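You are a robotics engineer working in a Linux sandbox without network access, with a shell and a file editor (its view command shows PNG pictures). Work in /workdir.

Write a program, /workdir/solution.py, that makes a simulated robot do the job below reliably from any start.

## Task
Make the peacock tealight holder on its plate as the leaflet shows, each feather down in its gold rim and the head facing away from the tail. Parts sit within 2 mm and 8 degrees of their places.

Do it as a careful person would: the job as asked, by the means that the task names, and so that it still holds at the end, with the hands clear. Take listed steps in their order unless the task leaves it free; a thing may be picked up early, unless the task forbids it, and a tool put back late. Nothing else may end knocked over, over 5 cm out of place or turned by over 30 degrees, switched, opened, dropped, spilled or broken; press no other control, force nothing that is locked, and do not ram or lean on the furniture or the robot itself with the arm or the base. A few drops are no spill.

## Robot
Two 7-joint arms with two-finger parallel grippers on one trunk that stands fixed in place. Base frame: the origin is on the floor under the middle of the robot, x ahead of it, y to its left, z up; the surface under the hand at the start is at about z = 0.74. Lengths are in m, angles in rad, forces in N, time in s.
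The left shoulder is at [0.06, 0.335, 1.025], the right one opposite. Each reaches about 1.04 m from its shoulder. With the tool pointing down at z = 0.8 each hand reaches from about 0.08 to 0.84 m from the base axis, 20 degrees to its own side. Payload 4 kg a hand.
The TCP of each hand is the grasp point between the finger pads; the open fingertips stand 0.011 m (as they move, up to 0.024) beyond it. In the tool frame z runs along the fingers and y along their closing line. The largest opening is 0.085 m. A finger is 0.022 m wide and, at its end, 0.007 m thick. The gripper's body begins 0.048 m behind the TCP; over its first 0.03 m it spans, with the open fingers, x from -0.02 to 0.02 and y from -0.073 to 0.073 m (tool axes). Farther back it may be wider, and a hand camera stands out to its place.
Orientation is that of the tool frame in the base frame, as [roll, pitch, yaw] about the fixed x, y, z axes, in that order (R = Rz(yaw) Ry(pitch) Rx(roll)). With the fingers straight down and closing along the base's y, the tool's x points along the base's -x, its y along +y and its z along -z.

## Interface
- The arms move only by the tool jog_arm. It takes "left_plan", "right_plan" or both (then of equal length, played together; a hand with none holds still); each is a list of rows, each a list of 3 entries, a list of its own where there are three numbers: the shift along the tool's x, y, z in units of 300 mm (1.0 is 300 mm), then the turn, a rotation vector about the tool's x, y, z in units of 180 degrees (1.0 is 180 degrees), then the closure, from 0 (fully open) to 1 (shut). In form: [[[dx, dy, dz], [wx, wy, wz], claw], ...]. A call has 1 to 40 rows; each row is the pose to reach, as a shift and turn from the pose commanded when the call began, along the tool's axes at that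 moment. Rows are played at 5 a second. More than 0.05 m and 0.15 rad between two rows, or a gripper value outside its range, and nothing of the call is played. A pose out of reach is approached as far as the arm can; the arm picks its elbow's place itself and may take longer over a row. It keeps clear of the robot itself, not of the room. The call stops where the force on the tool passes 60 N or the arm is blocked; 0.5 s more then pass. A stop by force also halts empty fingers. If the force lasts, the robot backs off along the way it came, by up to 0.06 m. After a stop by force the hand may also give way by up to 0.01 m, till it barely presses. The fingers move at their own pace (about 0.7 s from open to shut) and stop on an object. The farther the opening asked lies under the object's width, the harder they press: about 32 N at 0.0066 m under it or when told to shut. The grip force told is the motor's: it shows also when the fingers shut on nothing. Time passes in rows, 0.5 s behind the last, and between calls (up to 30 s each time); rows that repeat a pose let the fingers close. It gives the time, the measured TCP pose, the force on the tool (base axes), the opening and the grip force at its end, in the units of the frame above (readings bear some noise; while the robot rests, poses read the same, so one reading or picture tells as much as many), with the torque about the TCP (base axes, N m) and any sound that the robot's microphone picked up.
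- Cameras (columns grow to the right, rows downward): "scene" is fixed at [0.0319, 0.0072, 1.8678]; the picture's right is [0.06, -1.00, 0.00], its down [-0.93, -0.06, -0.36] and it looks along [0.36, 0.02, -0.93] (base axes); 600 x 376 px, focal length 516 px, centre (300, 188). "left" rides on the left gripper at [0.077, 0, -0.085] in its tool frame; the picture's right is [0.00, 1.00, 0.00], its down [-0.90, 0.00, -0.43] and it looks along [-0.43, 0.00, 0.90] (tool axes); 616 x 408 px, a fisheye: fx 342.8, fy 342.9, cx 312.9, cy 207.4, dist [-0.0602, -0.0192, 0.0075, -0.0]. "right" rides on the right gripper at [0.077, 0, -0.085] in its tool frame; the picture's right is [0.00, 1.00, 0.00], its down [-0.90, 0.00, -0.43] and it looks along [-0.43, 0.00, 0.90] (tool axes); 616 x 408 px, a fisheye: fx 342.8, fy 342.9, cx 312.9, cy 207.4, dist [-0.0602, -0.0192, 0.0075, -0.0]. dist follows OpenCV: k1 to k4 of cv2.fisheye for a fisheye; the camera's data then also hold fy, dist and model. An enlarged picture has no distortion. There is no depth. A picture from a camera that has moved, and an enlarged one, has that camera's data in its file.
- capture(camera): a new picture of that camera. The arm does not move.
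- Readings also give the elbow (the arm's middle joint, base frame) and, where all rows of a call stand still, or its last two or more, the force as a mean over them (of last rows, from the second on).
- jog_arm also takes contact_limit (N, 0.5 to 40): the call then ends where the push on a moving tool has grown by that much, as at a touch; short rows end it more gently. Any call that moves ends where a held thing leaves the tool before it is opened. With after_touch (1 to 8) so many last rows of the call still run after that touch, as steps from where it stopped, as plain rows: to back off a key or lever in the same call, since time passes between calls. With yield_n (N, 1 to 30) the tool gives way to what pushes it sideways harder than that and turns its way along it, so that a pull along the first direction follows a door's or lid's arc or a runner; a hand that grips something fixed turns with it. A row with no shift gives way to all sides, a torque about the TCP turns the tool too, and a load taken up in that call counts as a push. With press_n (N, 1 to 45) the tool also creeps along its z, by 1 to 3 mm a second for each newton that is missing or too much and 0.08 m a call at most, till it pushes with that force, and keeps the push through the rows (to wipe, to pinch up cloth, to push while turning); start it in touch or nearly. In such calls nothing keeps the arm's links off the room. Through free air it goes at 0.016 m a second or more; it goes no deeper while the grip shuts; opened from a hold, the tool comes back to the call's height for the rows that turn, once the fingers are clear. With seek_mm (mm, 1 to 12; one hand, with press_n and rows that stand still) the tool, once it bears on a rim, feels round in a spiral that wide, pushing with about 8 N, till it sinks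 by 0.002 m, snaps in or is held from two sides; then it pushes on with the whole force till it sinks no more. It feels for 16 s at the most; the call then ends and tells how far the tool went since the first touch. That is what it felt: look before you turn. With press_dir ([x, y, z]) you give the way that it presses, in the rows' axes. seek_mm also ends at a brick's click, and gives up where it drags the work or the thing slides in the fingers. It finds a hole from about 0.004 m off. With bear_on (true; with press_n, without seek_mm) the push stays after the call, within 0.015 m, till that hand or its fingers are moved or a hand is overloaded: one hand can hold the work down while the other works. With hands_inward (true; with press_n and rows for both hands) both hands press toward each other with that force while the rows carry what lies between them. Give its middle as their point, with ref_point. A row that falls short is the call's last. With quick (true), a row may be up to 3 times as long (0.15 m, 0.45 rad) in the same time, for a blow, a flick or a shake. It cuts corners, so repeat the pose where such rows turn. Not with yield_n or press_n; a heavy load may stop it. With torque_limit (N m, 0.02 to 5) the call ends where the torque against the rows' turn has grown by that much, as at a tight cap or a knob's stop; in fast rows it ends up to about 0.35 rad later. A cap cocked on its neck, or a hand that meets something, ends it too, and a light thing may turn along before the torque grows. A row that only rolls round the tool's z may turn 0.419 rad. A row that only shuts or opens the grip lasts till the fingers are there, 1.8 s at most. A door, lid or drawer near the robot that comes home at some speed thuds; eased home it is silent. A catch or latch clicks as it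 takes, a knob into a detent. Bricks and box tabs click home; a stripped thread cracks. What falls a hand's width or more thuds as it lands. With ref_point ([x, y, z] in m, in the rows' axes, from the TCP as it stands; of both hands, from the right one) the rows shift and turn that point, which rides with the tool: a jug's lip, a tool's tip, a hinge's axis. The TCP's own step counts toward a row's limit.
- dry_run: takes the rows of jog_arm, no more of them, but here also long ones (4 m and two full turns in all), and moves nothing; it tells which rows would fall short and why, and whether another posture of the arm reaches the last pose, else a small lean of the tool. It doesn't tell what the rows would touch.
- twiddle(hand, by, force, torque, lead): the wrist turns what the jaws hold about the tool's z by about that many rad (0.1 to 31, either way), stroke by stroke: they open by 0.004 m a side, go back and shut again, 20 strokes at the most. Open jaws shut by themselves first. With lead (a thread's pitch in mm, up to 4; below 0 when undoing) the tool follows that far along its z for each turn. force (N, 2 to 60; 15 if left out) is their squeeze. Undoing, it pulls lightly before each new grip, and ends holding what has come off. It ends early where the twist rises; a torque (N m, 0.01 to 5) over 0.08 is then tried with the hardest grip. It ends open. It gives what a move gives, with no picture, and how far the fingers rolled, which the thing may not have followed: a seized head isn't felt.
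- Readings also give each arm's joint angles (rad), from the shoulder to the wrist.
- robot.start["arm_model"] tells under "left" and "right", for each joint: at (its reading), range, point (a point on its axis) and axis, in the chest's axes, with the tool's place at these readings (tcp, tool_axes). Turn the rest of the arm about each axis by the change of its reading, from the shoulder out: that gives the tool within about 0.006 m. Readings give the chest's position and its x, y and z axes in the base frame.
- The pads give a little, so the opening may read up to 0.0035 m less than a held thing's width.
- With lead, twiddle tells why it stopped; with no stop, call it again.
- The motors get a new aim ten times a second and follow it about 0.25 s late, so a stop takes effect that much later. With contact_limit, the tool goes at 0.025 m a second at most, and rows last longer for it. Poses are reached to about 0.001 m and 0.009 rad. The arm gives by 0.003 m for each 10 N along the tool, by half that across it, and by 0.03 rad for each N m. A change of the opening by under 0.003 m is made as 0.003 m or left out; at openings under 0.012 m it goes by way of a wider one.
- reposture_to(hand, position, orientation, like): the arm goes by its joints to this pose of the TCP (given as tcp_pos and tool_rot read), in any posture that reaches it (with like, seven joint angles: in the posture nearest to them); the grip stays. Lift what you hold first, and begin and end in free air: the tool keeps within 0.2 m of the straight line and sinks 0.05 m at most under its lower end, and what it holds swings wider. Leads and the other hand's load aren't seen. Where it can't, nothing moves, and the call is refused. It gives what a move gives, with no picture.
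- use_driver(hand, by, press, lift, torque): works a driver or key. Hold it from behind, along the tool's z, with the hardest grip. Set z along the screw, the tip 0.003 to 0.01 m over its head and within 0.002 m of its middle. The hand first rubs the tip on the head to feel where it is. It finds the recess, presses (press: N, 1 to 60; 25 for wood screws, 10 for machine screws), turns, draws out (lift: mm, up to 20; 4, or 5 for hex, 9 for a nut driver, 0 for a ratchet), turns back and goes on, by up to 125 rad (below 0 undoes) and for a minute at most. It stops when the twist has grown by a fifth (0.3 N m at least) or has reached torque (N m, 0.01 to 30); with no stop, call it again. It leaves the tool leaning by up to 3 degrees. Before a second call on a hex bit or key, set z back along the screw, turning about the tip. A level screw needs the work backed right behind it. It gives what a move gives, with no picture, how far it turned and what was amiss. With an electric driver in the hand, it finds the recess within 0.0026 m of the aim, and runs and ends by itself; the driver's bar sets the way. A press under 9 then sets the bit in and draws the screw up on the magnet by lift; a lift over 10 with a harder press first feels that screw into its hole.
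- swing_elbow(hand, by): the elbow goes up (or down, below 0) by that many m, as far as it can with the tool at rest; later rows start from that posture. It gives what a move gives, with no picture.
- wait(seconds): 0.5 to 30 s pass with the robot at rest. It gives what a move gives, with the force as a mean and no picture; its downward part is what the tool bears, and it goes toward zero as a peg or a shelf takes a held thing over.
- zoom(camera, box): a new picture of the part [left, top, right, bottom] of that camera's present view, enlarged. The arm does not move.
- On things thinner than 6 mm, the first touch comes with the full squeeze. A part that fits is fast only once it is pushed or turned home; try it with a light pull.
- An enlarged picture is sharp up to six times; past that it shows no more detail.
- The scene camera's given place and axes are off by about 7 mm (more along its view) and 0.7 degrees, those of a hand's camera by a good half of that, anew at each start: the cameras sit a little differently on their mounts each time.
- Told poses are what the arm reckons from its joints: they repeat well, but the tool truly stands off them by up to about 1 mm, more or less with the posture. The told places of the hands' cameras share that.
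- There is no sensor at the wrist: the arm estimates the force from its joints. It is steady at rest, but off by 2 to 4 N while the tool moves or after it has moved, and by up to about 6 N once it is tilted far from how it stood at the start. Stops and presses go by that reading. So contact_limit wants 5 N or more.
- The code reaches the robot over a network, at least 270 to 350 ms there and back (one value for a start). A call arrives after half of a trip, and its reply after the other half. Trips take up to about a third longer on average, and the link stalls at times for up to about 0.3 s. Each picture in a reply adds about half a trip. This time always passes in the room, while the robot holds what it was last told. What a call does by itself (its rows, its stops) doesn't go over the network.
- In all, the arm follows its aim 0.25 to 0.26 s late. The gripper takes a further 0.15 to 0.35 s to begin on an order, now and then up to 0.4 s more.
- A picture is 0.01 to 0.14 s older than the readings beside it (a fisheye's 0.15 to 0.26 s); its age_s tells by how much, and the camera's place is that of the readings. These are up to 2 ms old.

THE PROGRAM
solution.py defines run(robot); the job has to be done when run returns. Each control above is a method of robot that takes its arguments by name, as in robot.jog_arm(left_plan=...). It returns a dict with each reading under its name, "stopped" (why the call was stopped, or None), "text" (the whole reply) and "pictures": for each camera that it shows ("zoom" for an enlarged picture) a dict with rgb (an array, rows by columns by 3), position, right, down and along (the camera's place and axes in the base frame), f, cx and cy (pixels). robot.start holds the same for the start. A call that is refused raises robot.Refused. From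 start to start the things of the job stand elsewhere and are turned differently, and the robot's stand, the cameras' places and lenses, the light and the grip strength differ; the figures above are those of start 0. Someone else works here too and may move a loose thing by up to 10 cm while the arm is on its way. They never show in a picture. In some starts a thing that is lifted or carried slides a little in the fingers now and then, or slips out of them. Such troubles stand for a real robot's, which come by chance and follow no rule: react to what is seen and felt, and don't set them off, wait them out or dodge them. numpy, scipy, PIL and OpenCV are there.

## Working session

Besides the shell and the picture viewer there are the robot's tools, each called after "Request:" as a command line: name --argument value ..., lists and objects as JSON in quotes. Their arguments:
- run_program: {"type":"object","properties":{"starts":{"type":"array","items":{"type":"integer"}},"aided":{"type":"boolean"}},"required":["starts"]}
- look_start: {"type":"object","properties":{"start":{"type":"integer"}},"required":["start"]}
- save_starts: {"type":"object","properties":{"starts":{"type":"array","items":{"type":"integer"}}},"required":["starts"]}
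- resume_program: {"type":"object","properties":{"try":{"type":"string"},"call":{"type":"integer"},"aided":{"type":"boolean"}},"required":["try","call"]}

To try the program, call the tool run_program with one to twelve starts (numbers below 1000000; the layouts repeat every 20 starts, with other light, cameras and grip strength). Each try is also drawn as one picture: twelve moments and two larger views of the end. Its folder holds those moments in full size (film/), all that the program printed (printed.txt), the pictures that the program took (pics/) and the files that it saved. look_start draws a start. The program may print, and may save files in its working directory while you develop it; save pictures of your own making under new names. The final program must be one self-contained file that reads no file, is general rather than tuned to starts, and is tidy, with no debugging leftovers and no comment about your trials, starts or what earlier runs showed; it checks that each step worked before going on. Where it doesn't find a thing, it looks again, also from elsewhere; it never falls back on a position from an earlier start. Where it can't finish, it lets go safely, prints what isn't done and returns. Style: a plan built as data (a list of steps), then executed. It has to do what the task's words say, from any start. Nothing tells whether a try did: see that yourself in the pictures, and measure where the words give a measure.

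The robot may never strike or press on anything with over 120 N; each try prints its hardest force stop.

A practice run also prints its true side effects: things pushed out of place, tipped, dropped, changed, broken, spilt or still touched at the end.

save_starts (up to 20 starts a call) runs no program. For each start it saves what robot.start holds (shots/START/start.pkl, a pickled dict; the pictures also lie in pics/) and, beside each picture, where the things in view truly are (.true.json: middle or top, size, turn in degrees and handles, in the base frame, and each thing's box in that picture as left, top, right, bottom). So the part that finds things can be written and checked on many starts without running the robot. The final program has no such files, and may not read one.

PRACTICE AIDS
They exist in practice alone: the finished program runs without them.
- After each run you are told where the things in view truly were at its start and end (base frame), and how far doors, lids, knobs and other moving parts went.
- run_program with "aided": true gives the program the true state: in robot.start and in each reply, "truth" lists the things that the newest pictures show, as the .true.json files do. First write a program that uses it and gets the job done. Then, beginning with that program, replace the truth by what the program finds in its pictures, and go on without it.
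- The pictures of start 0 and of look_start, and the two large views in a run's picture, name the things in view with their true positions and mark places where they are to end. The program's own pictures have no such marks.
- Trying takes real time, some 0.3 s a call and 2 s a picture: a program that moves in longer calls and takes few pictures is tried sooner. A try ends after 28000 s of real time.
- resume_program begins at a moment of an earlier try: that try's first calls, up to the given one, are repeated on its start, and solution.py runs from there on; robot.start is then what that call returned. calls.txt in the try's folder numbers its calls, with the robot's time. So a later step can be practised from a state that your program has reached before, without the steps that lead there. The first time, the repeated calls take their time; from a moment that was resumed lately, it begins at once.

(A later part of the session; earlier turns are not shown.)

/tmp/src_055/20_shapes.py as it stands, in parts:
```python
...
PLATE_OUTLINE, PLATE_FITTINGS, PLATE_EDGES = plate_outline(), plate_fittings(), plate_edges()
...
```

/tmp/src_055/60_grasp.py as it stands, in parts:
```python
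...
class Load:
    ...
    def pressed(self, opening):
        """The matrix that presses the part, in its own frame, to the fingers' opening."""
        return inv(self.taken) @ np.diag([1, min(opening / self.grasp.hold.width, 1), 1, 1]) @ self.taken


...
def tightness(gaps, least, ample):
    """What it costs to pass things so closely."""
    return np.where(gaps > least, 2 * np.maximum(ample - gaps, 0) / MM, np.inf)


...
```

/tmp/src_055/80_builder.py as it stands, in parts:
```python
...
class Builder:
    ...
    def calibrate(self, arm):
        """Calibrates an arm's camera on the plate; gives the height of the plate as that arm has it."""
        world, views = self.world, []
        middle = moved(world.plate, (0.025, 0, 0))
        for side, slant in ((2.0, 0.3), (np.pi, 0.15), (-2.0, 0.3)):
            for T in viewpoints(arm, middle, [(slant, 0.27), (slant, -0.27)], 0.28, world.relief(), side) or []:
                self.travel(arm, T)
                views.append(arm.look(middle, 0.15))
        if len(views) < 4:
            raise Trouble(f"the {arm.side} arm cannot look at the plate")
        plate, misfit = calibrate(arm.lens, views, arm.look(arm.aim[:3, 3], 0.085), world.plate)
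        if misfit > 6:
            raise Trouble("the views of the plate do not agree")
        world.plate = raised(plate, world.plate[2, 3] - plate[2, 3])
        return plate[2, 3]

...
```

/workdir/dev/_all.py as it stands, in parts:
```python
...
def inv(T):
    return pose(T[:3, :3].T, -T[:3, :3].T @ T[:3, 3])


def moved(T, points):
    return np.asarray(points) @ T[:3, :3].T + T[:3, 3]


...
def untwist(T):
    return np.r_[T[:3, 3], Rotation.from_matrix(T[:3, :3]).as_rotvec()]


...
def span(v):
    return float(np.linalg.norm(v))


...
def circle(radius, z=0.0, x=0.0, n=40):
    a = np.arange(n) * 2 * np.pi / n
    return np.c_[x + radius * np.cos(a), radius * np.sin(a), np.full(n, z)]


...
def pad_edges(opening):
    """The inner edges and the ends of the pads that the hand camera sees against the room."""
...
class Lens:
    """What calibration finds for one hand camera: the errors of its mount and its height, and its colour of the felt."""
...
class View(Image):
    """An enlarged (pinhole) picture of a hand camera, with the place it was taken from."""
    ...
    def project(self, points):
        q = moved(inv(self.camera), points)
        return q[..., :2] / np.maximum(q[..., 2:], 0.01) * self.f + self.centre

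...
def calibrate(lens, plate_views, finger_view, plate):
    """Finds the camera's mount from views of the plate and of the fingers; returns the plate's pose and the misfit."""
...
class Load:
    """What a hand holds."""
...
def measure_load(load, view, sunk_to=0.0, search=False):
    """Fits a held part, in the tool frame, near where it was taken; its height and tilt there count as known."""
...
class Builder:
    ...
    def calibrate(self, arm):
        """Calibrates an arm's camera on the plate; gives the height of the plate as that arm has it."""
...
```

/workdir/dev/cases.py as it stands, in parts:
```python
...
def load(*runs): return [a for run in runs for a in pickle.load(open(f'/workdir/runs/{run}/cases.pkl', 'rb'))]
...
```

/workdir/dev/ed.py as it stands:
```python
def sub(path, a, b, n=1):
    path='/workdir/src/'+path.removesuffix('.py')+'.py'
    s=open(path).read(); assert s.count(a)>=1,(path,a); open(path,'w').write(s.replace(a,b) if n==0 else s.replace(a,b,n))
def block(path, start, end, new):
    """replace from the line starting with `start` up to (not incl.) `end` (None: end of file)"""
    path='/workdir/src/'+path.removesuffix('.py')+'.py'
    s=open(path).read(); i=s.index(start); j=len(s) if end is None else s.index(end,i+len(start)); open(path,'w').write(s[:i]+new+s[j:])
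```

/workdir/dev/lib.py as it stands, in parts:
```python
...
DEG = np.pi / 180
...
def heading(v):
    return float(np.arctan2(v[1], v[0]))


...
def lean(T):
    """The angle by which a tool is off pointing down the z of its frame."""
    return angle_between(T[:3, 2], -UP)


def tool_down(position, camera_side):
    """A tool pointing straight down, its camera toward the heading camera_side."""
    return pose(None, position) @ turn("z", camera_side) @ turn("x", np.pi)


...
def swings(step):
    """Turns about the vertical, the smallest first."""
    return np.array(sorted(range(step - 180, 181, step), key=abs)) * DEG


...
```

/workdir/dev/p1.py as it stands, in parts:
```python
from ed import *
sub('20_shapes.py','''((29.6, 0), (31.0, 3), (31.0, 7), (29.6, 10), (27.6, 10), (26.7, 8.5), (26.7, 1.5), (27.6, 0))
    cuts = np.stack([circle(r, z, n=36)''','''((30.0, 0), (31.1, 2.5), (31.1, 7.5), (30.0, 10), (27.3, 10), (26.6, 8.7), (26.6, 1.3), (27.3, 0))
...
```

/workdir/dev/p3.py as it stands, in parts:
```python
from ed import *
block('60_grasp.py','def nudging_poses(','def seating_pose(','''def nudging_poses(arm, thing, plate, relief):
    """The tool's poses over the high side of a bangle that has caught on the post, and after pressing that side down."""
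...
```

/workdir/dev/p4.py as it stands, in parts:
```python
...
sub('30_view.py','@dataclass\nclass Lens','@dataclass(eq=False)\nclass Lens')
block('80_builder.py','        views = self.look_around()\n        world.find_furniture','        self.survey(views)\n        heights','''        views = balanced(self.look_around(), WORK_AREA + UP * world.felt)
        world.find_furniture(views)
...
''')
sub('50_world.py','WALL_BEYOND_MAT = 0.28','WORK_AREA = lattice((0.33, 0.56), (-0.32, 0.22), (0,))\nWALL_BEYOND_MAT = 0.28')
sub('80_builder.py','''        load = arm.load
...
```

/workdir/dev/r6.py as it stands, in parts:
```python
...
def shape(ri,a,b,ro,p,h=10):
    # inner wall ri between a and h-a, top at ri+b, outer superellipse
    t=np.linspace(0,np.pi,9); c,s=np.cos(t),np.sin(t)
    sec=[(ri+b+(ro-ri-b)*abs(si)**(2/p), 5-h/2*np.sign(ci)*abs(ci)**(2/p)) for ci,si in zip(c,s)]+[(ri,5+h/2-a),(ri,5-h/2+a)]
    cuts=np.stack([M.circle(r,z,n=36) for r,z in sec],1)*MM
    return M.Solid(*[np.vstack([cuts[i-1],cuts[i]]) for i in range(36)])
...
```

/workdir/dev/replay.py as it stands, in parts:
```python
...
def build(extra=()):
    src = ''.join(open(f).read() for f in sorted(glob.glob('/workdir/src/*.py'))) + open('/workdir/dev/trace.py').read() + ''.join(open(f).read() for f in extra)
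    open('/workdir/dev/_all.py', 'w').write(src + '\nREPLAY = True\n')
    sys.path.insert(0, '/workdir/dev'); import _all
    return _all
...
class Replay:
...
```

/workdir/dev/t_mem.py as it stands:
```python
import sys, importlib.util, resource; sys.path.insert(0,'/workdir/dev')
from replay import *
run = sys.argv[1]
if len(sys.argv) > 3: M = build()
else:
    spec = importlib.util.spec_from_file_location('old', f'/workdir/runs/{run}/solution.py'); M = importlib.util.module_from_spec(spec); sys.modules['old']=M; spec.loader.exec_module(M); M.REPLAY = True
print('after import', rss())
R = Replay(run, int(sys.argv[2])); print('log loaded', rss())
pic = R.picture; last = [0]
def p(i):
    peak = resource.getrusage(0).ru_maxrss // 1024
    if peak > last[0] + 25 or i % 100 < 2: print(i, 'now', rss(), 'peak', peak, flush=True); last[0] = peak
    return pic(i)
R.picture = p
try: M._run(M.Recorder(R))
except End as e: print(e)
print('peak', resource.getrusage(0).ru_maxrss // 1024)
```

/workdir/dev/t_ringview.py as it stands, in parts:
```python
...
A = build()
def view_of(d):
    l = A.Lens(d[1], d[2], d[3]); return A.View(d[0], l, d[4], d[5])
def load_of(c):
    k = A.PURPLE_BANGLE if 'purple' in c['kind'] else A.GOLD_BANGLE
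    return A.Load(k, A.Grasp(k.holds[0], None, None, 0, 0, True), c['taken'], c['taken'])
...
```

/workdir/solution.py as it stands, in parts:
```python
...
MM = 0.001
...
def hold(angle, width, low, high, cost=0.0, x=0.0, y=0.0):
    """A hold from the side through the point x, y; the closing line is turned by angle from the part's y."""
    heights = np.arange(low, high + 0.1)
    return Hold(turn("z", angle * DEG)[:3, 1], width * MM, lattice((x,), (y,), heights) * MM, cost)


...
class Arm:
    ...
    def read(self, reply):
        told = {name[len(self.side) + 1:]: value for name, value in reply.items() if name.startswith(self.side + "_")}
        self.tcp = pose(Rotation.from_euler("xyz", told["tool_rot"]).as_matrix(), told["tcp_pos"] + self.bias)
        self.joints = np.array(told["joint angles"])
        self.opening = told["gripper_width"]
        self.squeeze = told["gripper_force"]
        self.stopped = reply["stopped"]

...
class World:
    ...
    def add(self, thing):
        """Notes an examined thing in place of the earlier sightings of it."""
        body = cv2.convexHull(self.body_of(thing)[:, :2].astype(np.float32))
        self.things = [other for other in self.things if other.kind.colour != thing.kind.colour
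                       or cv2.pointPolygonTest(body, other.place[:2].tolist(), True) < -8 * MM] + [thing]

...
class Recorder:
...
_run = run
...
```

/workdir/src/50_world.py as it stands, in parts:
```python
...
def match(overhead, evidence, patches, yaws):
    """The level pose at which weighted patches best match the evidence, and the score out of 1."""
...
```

View /tmp/o.png

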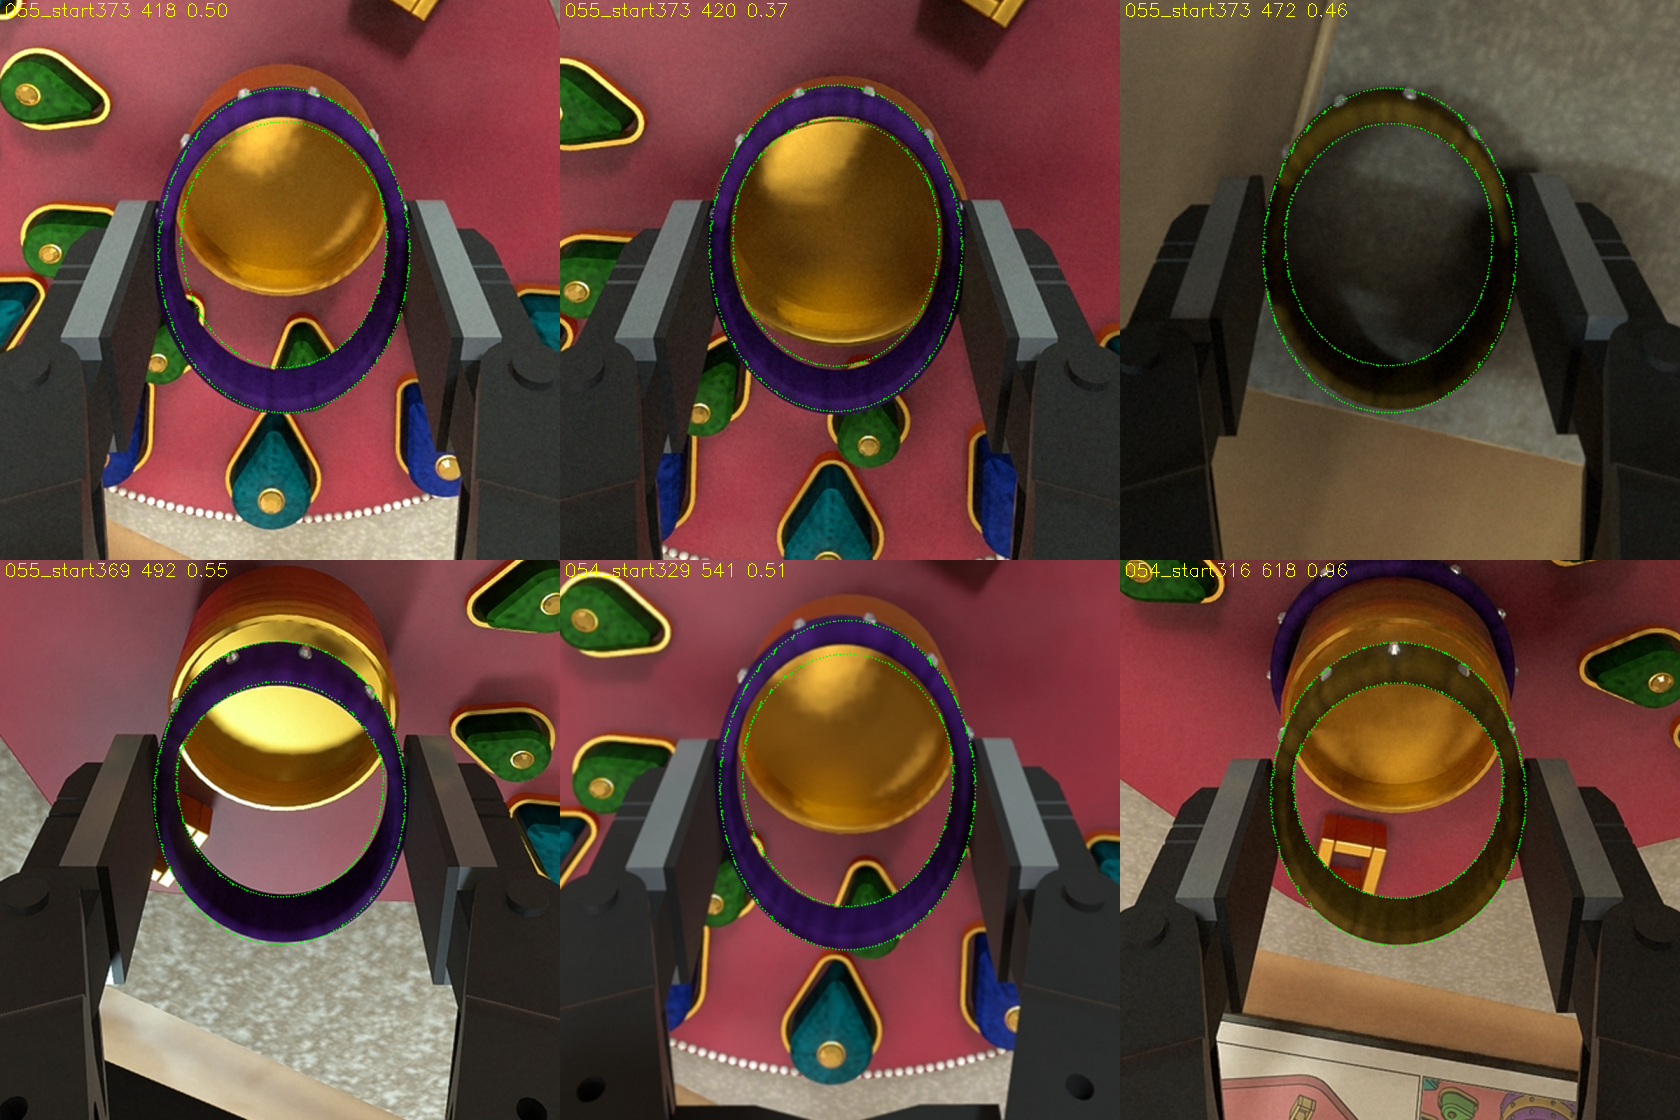

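```bash
cd /workdir/dev && cat > t_ringscan.py <<'EOF'
from t_ringview import *
import glob
C = [c for f in sorted(glob.glob('/tmp/ring_*.pkl')) for c in pickle.load(open(f, 'rb'))]
print(len(C))
V = [view_of(c['view']) for c in C]
opts = [(d, sx) for d in (0, 0.6, 1.2, 1.8) for sx in (1, 1.012)]
res = {o: [] for o in opts}
for c, v in zip(C, V):
    for d, sx in opts:
        A.Load.pressed = lambda s, o: A.inv(s.taken) @ np.diag([sx, min((o + d*1e-3) / 0.0624, 1), 1, 1]) @ s.taken
        L = load_of(c); r = A.measure_load(L, v, 0.0, c['search']); m = A.moved(v.tool @ r.pose, L.kind.middle); e = [np.nan]*2
        if c['truth']:
            t = min(c['truth'], key=lambda t: A.span(np.array(t['centre']) - m) + ('plate' in t['name'])); e = (v.tool[:3,:3].T @ (m - t['centre']))[:2] * 1000
        res[d, sx].append((r.support, 'purple' in c['kind'], *e))
for o in opts:
    a = np.array(res[o]); p = a[:,1] > 0
    print(o, 'purple mean %.2f min %.2f | gold mean %.2f min %.2f | err rms' % (a[p,0].mean(), a[p,0].min(), a[~p,0].mean(), a[~p,0].min()), np.sqrt(np.nanmean(a[:,2:]**2, 0)).round(2).tolist())
EOF
timeout 500 python t_ringscan.py
```

```text
71
(0, 1) purple mean 0.73 min 0.37 | gold mean 0.72 min 0.45 | err rms [1.19, 0.8]
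(0, 1.012) purple mean 0.66 min 0.41 | gold mean 0.67 min 0.50 | err rms [1.07, 0.77]
(0.6, 1) purple mean 0.70 min 0.53 | gold mean 0.73 min 0.59 | err rms [1.15, 0.77]
(0.6, 1.012) purple mean 0.66 min 0.35 | gold mean 0.66 min 0.49 | err rms [1.03, 0.74]
(1.2, 1) purple mean 0.69 min 0.53 | gold mean 0.69 min 0.53 | err rms [1.08, 0.8]
(1.2, 1.012) purple mean 0.64 min 0.42 | gold mean 0.63 min 0.43 | err rms [1.05, 0.77]
(1.8, 1) purple mean 0.65 min 0.45 | gold mean 0.62 min 0.43 | err rms [1.09, 0.85]
(1.8, 1.012) purple mean 0.60 min 0.40 | gold mean 0.58 min 0.43 | err rms [1.07, 0.87]
```

```bash
cd /workdir/dev && cat > t_calres.py <<'EOF'
from t_ringview import *
import glob
ls = A.least_squares; sol = []
def ls2(*a, **k):
    s = ls(*a, **k); sol[:] = [s]; return s
A.least_squares = ls2
ims = []
for f in ('051_start349', '055_start360', '055_start362', '055_start368', '055_start376'):
    for pv, fv, plate in pickle.load(open(f'/tmp/cal_{f}.pkl', 'rb')):
        lens = A.Lens(fv[1], fv[2], fv[3]); mk = lambda d: A.View(d[0], lens, d[4], d[5])
        v = mk(fv)
        T, mis = A.calibrate(lens, [mk(d) for d in pv], v, plate)
        r = np.abs(sol[0].fun).reshape(-1, 6)
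        print(f, 'misfit %.1f' % mis, 'per view', r.max(1), 'worst', np.unravel_index(r.argmax(), r.shape), 'mount', A.untwist(lens.mount)*1000, flush=True)
        if mis > 4:
            im = cv2.resize(v.raw[..., ::-1], None, fx=2, fy=2, interpolation=cv2.INTER_CUBIC)
            for p in v.project(A.moved(v.tool, A.pad_edges(v.opening).points)): cv2.circle(im, (int(2*p[0]+1), int(2*p[1]+1)), 1, (0,255,0), -1)
            h = im.shape[0]; ims.append(cv2.resize(im[h//3:3*h//4], (800, 260), interpolation=cv2.INTER_AREA))
while len(ims) % 2: ims.append(0*ims[0])
cv2.imwrite('/tmp/o.png', np.vstack([np.hstack(ims[i:i+2]) for i in range(0, len(ims), 2)]))
EOF
timeout 500 python t_calres.py
```

```text
051_start349 misfit 5.8 per view [2.7 2.2 5.8 2.1 2.2 2.7 0.9 0.6] worst (np.int64(2), np.int64(5)) mount [-0.4  4.8  4.5 -0.4  3.3  3.3]
051_start349 misfit 1.9 per view [1.9 1.5 1.5 1.5 1.2 1.5 0.8 1.2] worst (np.int64(0), np.int64(4)) mount [-2.7  2.4 -2.8  9.7  1.  -3.9]
055_start360 misfit 1.3 per view [0.9 0.6 1.3 0.6 1.  0.8 0.8 1.2] worst (np.int64(2), np.int64(3)) mount [ 0.5 -1.  -0.7  8.   9.4 -4.3]
055_start360 misfit 5.7 per view [1.5 1.8 1.8 1.3 2.2 1.9 5.7 1.4] worst (np.int64(6), np.int64(0)) mount [ 3.1  6.9 10.9  2.7  1.1  6.1]
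055_start362 misfit 7.5 per view [7.5 1.6 1.1 1.7 1.6 1.7 1.1 0.6] worst (np.int64(0), np.int64(5)) mount [-0.4 -2.6 -5.1  4.9  2.2 -4.3]
055_start362 misfit 1.5 per view [1.3 1.5 0.7 1.1 1.2 0.4 0.5 1.1] worst (np.int64(1), np.int64(3)) mount [ 1.5 -1.1  4.2  8.5 -3.9  6.4]
055_start362 misfit 1.3 per view [0.7 1.3 0.5 0.8 1.2 0.6 0.8 0.6] worst (np.int64(1), np.int64(3)) mount [-0.1 -2.6 -5.1  4.5  0.7 -2.2]
055_start368 misfit 3.3 per view [2.8 1.2 2.1 1.5 1.  3.3 0.4 0.7] worst (np.int64(5), np.int64(4)) mount [-0.7  1.4  1.4  2.1  6.   5.4]
055_start368 misfit 6.2 per view [1.3 1.5 1.6 6.2 1.5 1.6 1.2 1.1] worst (np.int64(3), np.int64(5)) mount [-0.1 -4.2  8.9  5.4  7.9  1.1]
055_start368 misfit 3.0 per view [2.8 0.9 2.1 1.5 1.2 3.  0.9 0.8] worst (np.int64(5), np.int64(4)) mount [-0.6  1.3  1.2  1.9  5.3  6.8]
055_start368 misfit 2.3 per view [1.7 0.9 1.2 2.3 0.5 2.  1.6 1.1] worst (np.int64(3), np.int64(4)) mount [ 0.1 -4.   9.   5.7  6.4  4.6]
055_start376 misfit 2.4 per view [2.1 1.2 1.7 2.4 2.  1.1 0.9 0.6] worst (np.int64(3), np.int64(3)) mount [-4.5  0.4 -2.7  0.1 -4.  -2.1]
055_start376 misfit 4.2 per view [3.9 3.7 2.9 3.  4.2 2.8 1.5 0.6] worst (np.int64(4), np.int64(4)) mount [ 0.5  4.  -3.2  4.6 -0.5 -0.3]
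```

```bash
cd /workdir/dev && cat > e.py <<'EOF'
from ed import *
sub('60_grasp.py', """        return inv(self.taken) @ np.diag([1, min(opening / self.grasp.hold.width, 1), 1, 1]) @ self.taken
""", """        width = opening + 0.6 * MM * self.kind.is_ring      # a bangle sinks into the pads
        return inv(self.taken) @ np.diag([1, min(width / self.grasp.hold.width, 1), 1, 1]) @ self.taken
""")
sub('80_builder.py', "        if misfit > 6:\n", "        if misfit > 9:\n")
EOF
PYTHONPATH=$PYTHONPATH:. python e.py; cd ..; ./build.sh; python -m pyflakes solution.py 2>&1 | head; awk '{ if (length($0)>128) print FNR": "length($0) }' solution.py; python - <<'EOF'
import ast,re
s=open('/workdir/solution.py').read(); t=ast.parse(s)
names=set()
for n in ast.walk(t):
    if isinstance(n,(ast.FunctionDef,ast.ClassDef)): names.add(n.name)
for n in t.body:
    if isinstance(n,ast.Assign):
        for x in ast.walk(n.targets[0]):
            if isinstance(x,ast.Name): names.add(x.id)
    if isinstance(n,(ast.Import,ast.ImportFrom)):
        for a in n.names: names.add(a.asname or a.name)
print('unused:',[n for n in names if len(re.findall(r'\b'+n+r'\b',s))<2 and not n.startswith('__')])
print('leftovers:', re.findall(r'.*(?:open\(|pickle|truth|TODO|debug|trial).*', s))
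EOF
wc -l solution.py; cd dev; echo "055_start365 900 new
055_start367 900 new" | timeout 400 xargs -P 1 -n 3 python t_mem.py | grep -E "peak [0-9]+$|diverged|finished" | tail -22 | tr '\n' ';'
```

```text
python3.13: No module named pyflakes
437: 129
1188: 129
1449: 129
1466: 130
1493: 130
unused: ['run']
leftovers: []
2353 solution.py
4 now 101 peak 114;21 now 175 peak 205;diverged at 194: swing_elbow for reposture_to;peak 230;4 now 100 peak 114;21 now 187 peak 212;101 now 196 peak 223;301 now 203 peak 240;400 now 214 peak 240;601 now 207 peak 240;diverged at 682: swing_elbow for jog_arm;peak 240;
```

```bash
cd /workdir/dev && cat > t_div.py <<'EOF'
from replay import *
A = build(); run = sys.argv[1]
try: A._run(A.Recorder(Replay(run, int(sys.argv[2]))))
except End as e: print(e)
old = open(f'/workdir/runs/{run}/trace.txt').read().split('\n'); new = '\n'.join(A.LINES).split('\n')
for a, b in list(zip(old, new))[-4:]: print('OLD', a[:200]); print('NEW', b[:200])
EOF
(timeout 300 python t_div.py 055_start365 200 > /tmp/a.txt & timeout 300 python t_div.py 055_start363 400 > /tmp/b.txt; wait); cat /tmp/a.txt /tmp/b.txt; cd ..; for n in 437 1188 1449 1466 1493; do sed -n ${n}p solution.py; done
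```

```text
diverged at 194: swing_elbow for reposture_to
OLD [ 181    449] examine right small green feather [ 317.5 -196.7  745.5] s0.92 n3 -> small green feather [ 318.4 -198.8  751.8 -179.9    0.3   74.7] s0.97 n1 mid [ 319.4 -195.3  745.9]  
NEW [ 181    449] examine right small green feather [ 317.5 -196.7  745.5] s0.92 n3 -> small green feather [ 318.4 -198.8  751.8 -179.9    0.3   74.7] s0.97 n1 mid [ 319.4 -195.3  745.9]  
OLD [ 181    449] choose_grasp left move w23 gap3.5 lean130 cost61.2 [  3.7 -16.4 -12.2   0.   50.   90. ] tool [ 303.6 -190.8  764.   179.5  -49.9  -14.9] 
NEW [ 181    449] choose_grasp left move w23 gap3.5 lean130 cost61.2 [  3.7 -16.4 -12.2   0.   50.   90. ] tool [ 303.6 -190.8  764.   179.5  -49.9  -14.9] 
OLD [ 191    497] pick opening 21.6 F 27.6 load [  3.7 -16.3 -12.3   0.   50.   90. ] 
NEW [ 191    497] pick opening 21.6 F 27.6 load [  3.7 -16.3 -12.3   0.   50.   90. ] 
OLD [ 193    498] REFUSED reposture_to it found no way there; nothing moved
NEW [ 193    498] REFUSED reposture_to it found no way there; nothing moved
small green feather in inner rim 3: the small green feather is no longer where it was
large teal feather in outer rim 7: no grasp was found for the large teal feather
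diverged at 389: jog_arm for zoom
OLD [ 386    836] track_plate True s0.55/29 d[ 0.  -0.3 -0.   0.   0.   0. ] 
NEW [ 386    836] track_plate True s0.59/29 d[ 0.  -0.3 -0.   0.   0.  -0. ] 
OLD [ 388    838] measure_load s0.97 d[ 0.1 -0.1] yaw0.3 mid [-5.8  0.2 22.8]  
NEW [ 388    838] measure_load s0.95 d[ 0.1 -0.1] yaw0.3 mid [-5.8  0.2 22.8]  
OLD [ 388    838] track_plate True s0.58/24 d[-0.3  0.3 -0.   0.   0.  -0. ] 
NEW [ 388    838] track_plate True s0.56/25 d[-0.3  0.3 -0.   0.   0.  -0. ] 
OLD [ 390    840] measure_load s0.95 d[ 0.1 -0.1] yaw0.4 mid [-5.9  0.2 22.8]  
NEW [ 388    838] line_up True off [0.2 0.2 6.  0.1 0.2 0.2] aim-tcp [0.3 0.  0.4] 
    rings = ((0.04, 0.095), (0.04, 0.115), (0.05, 0.14), (0.05, 0.18), (0.05, 0.22), (0.055, 0.26), (0.065, 0.31), (0.065, 0.35))
        plate, score = match(overhead, evidence, [(PLATE_OUTLINE * 1.2, -1.0), (PLATE_OUTLINE, 1.0)], np.arange(0, 360, 4) * DEG)
            uses.append((seating, (lean(frame) + max(glancing - 40 * DEG, 0)) / (8 * DEG) + tightness(gaps, 0.9 * MM, 1.5 * MM)))
    return (all(clearance(relief, backed(tool, part), grasp.hold.width, grasp.gap) > 0.5 * MM for part in np.linspace(0, back, 5))
        turns = [pose(spin(np.cross(UP, home) * slant)) @ tool_down(top, heading(arm.aim[:3, 0]) + swing) for swing in swings(15)]
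```

```bash
cd /workdir/dev && cat > e.py <<'EOF'
from ed import *
sub('20_shapes.py', "    rings = ((0.04, 0.095), (0.04, 0.115), (0.05, 0.14), (0.05, 0.18), (0.05, 0.22), (0.055, 0.26), (0.065, 0.31), (0.065, 0.35))\n",
 "    rings = ((0.04, 0.095), (0.04, 0.115), (0.05, 0.14), (0.05, 0.18),\n             (0.05, 0.22), (0.055, 0.26), (0.065, 0.31), (0.065, 0.35))\n")
sub('50_world.py', "        plate, score = match(overhead, evidence, [(PLATE_OUTLINE * 1.2, -1.0), (PLATE_OUTLINE, 1.0)], np.arange(0, 360, 4) * DEG)\n",
 "        patches = [(PLATE_OUTLINE * 1.2, -1.0), (PLATE_OUTLINE, 1.0)]\n        plate, score = match(overhead, evidence, patches, np.arange(0, 360, 4) * DEG)\n")
sub('60_grasp.py', "            uses.append((seating, (lean(frame) + max(glancing - 40 * DEG, 0)) / (8 * DEG) + tightness(gaps, 0.9 * MM, 1.5 * MM)))\n",
 "            slant = lean(frame) + max(glancing - 40 * DEG, 0)\n            uses.append((seating, slant / (8 * DEG) + tightness(gaps, 0.9 * MM, 1.5 * MM)))\n")
sub('60_grasp.py', "grasp.hold.width, grasp.gap) > 0.5 * MM for part in np.linspace(0, back, 5))\n", "grasp.hold.width, grasp.gap) > 0.5 * MM\n                for part in np.linspace(0, back, 5))\n")
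sub('60_grasp.py', "@ tool_down(top, heading(arm.aim[:3, 0]) + swing) for swing in swings(15)]\n", "@ tool_down(top, heading(arm.aim[:3, 0]) + swing)\n                 for swing in swings(15)]\n")
EOF
PYTHONPATH=$PYTHONPATH:. python e.py; timeout 200 python t_div.py 055_start366 130 | tail -3 | cut -c1-170; cd ..; ./build.sh; cmp solution.py dev/lib.py && python -c "import solution" && rm -rf __pycache__; md5sum solution.py; cp solution.py dev/solution_v2.py; pgrep -af python | head
```

```text
NEW [ 128    329] line_up True off [ 0.3  0.3  5.3  0.3 -0.  -0.2] aim-tcp [0.2 0.2 0.5] 
OLD [ 129    332] insert True off [ 0.1  0.2  0.3  0.3 -0.  -0.1] 
NEW [ 129    332] insert True off [ 0.1  0.2  0.3  0.3 -0.  -0.2] 
b533bded919ca6314630e0e1206873b6  solution.py
```

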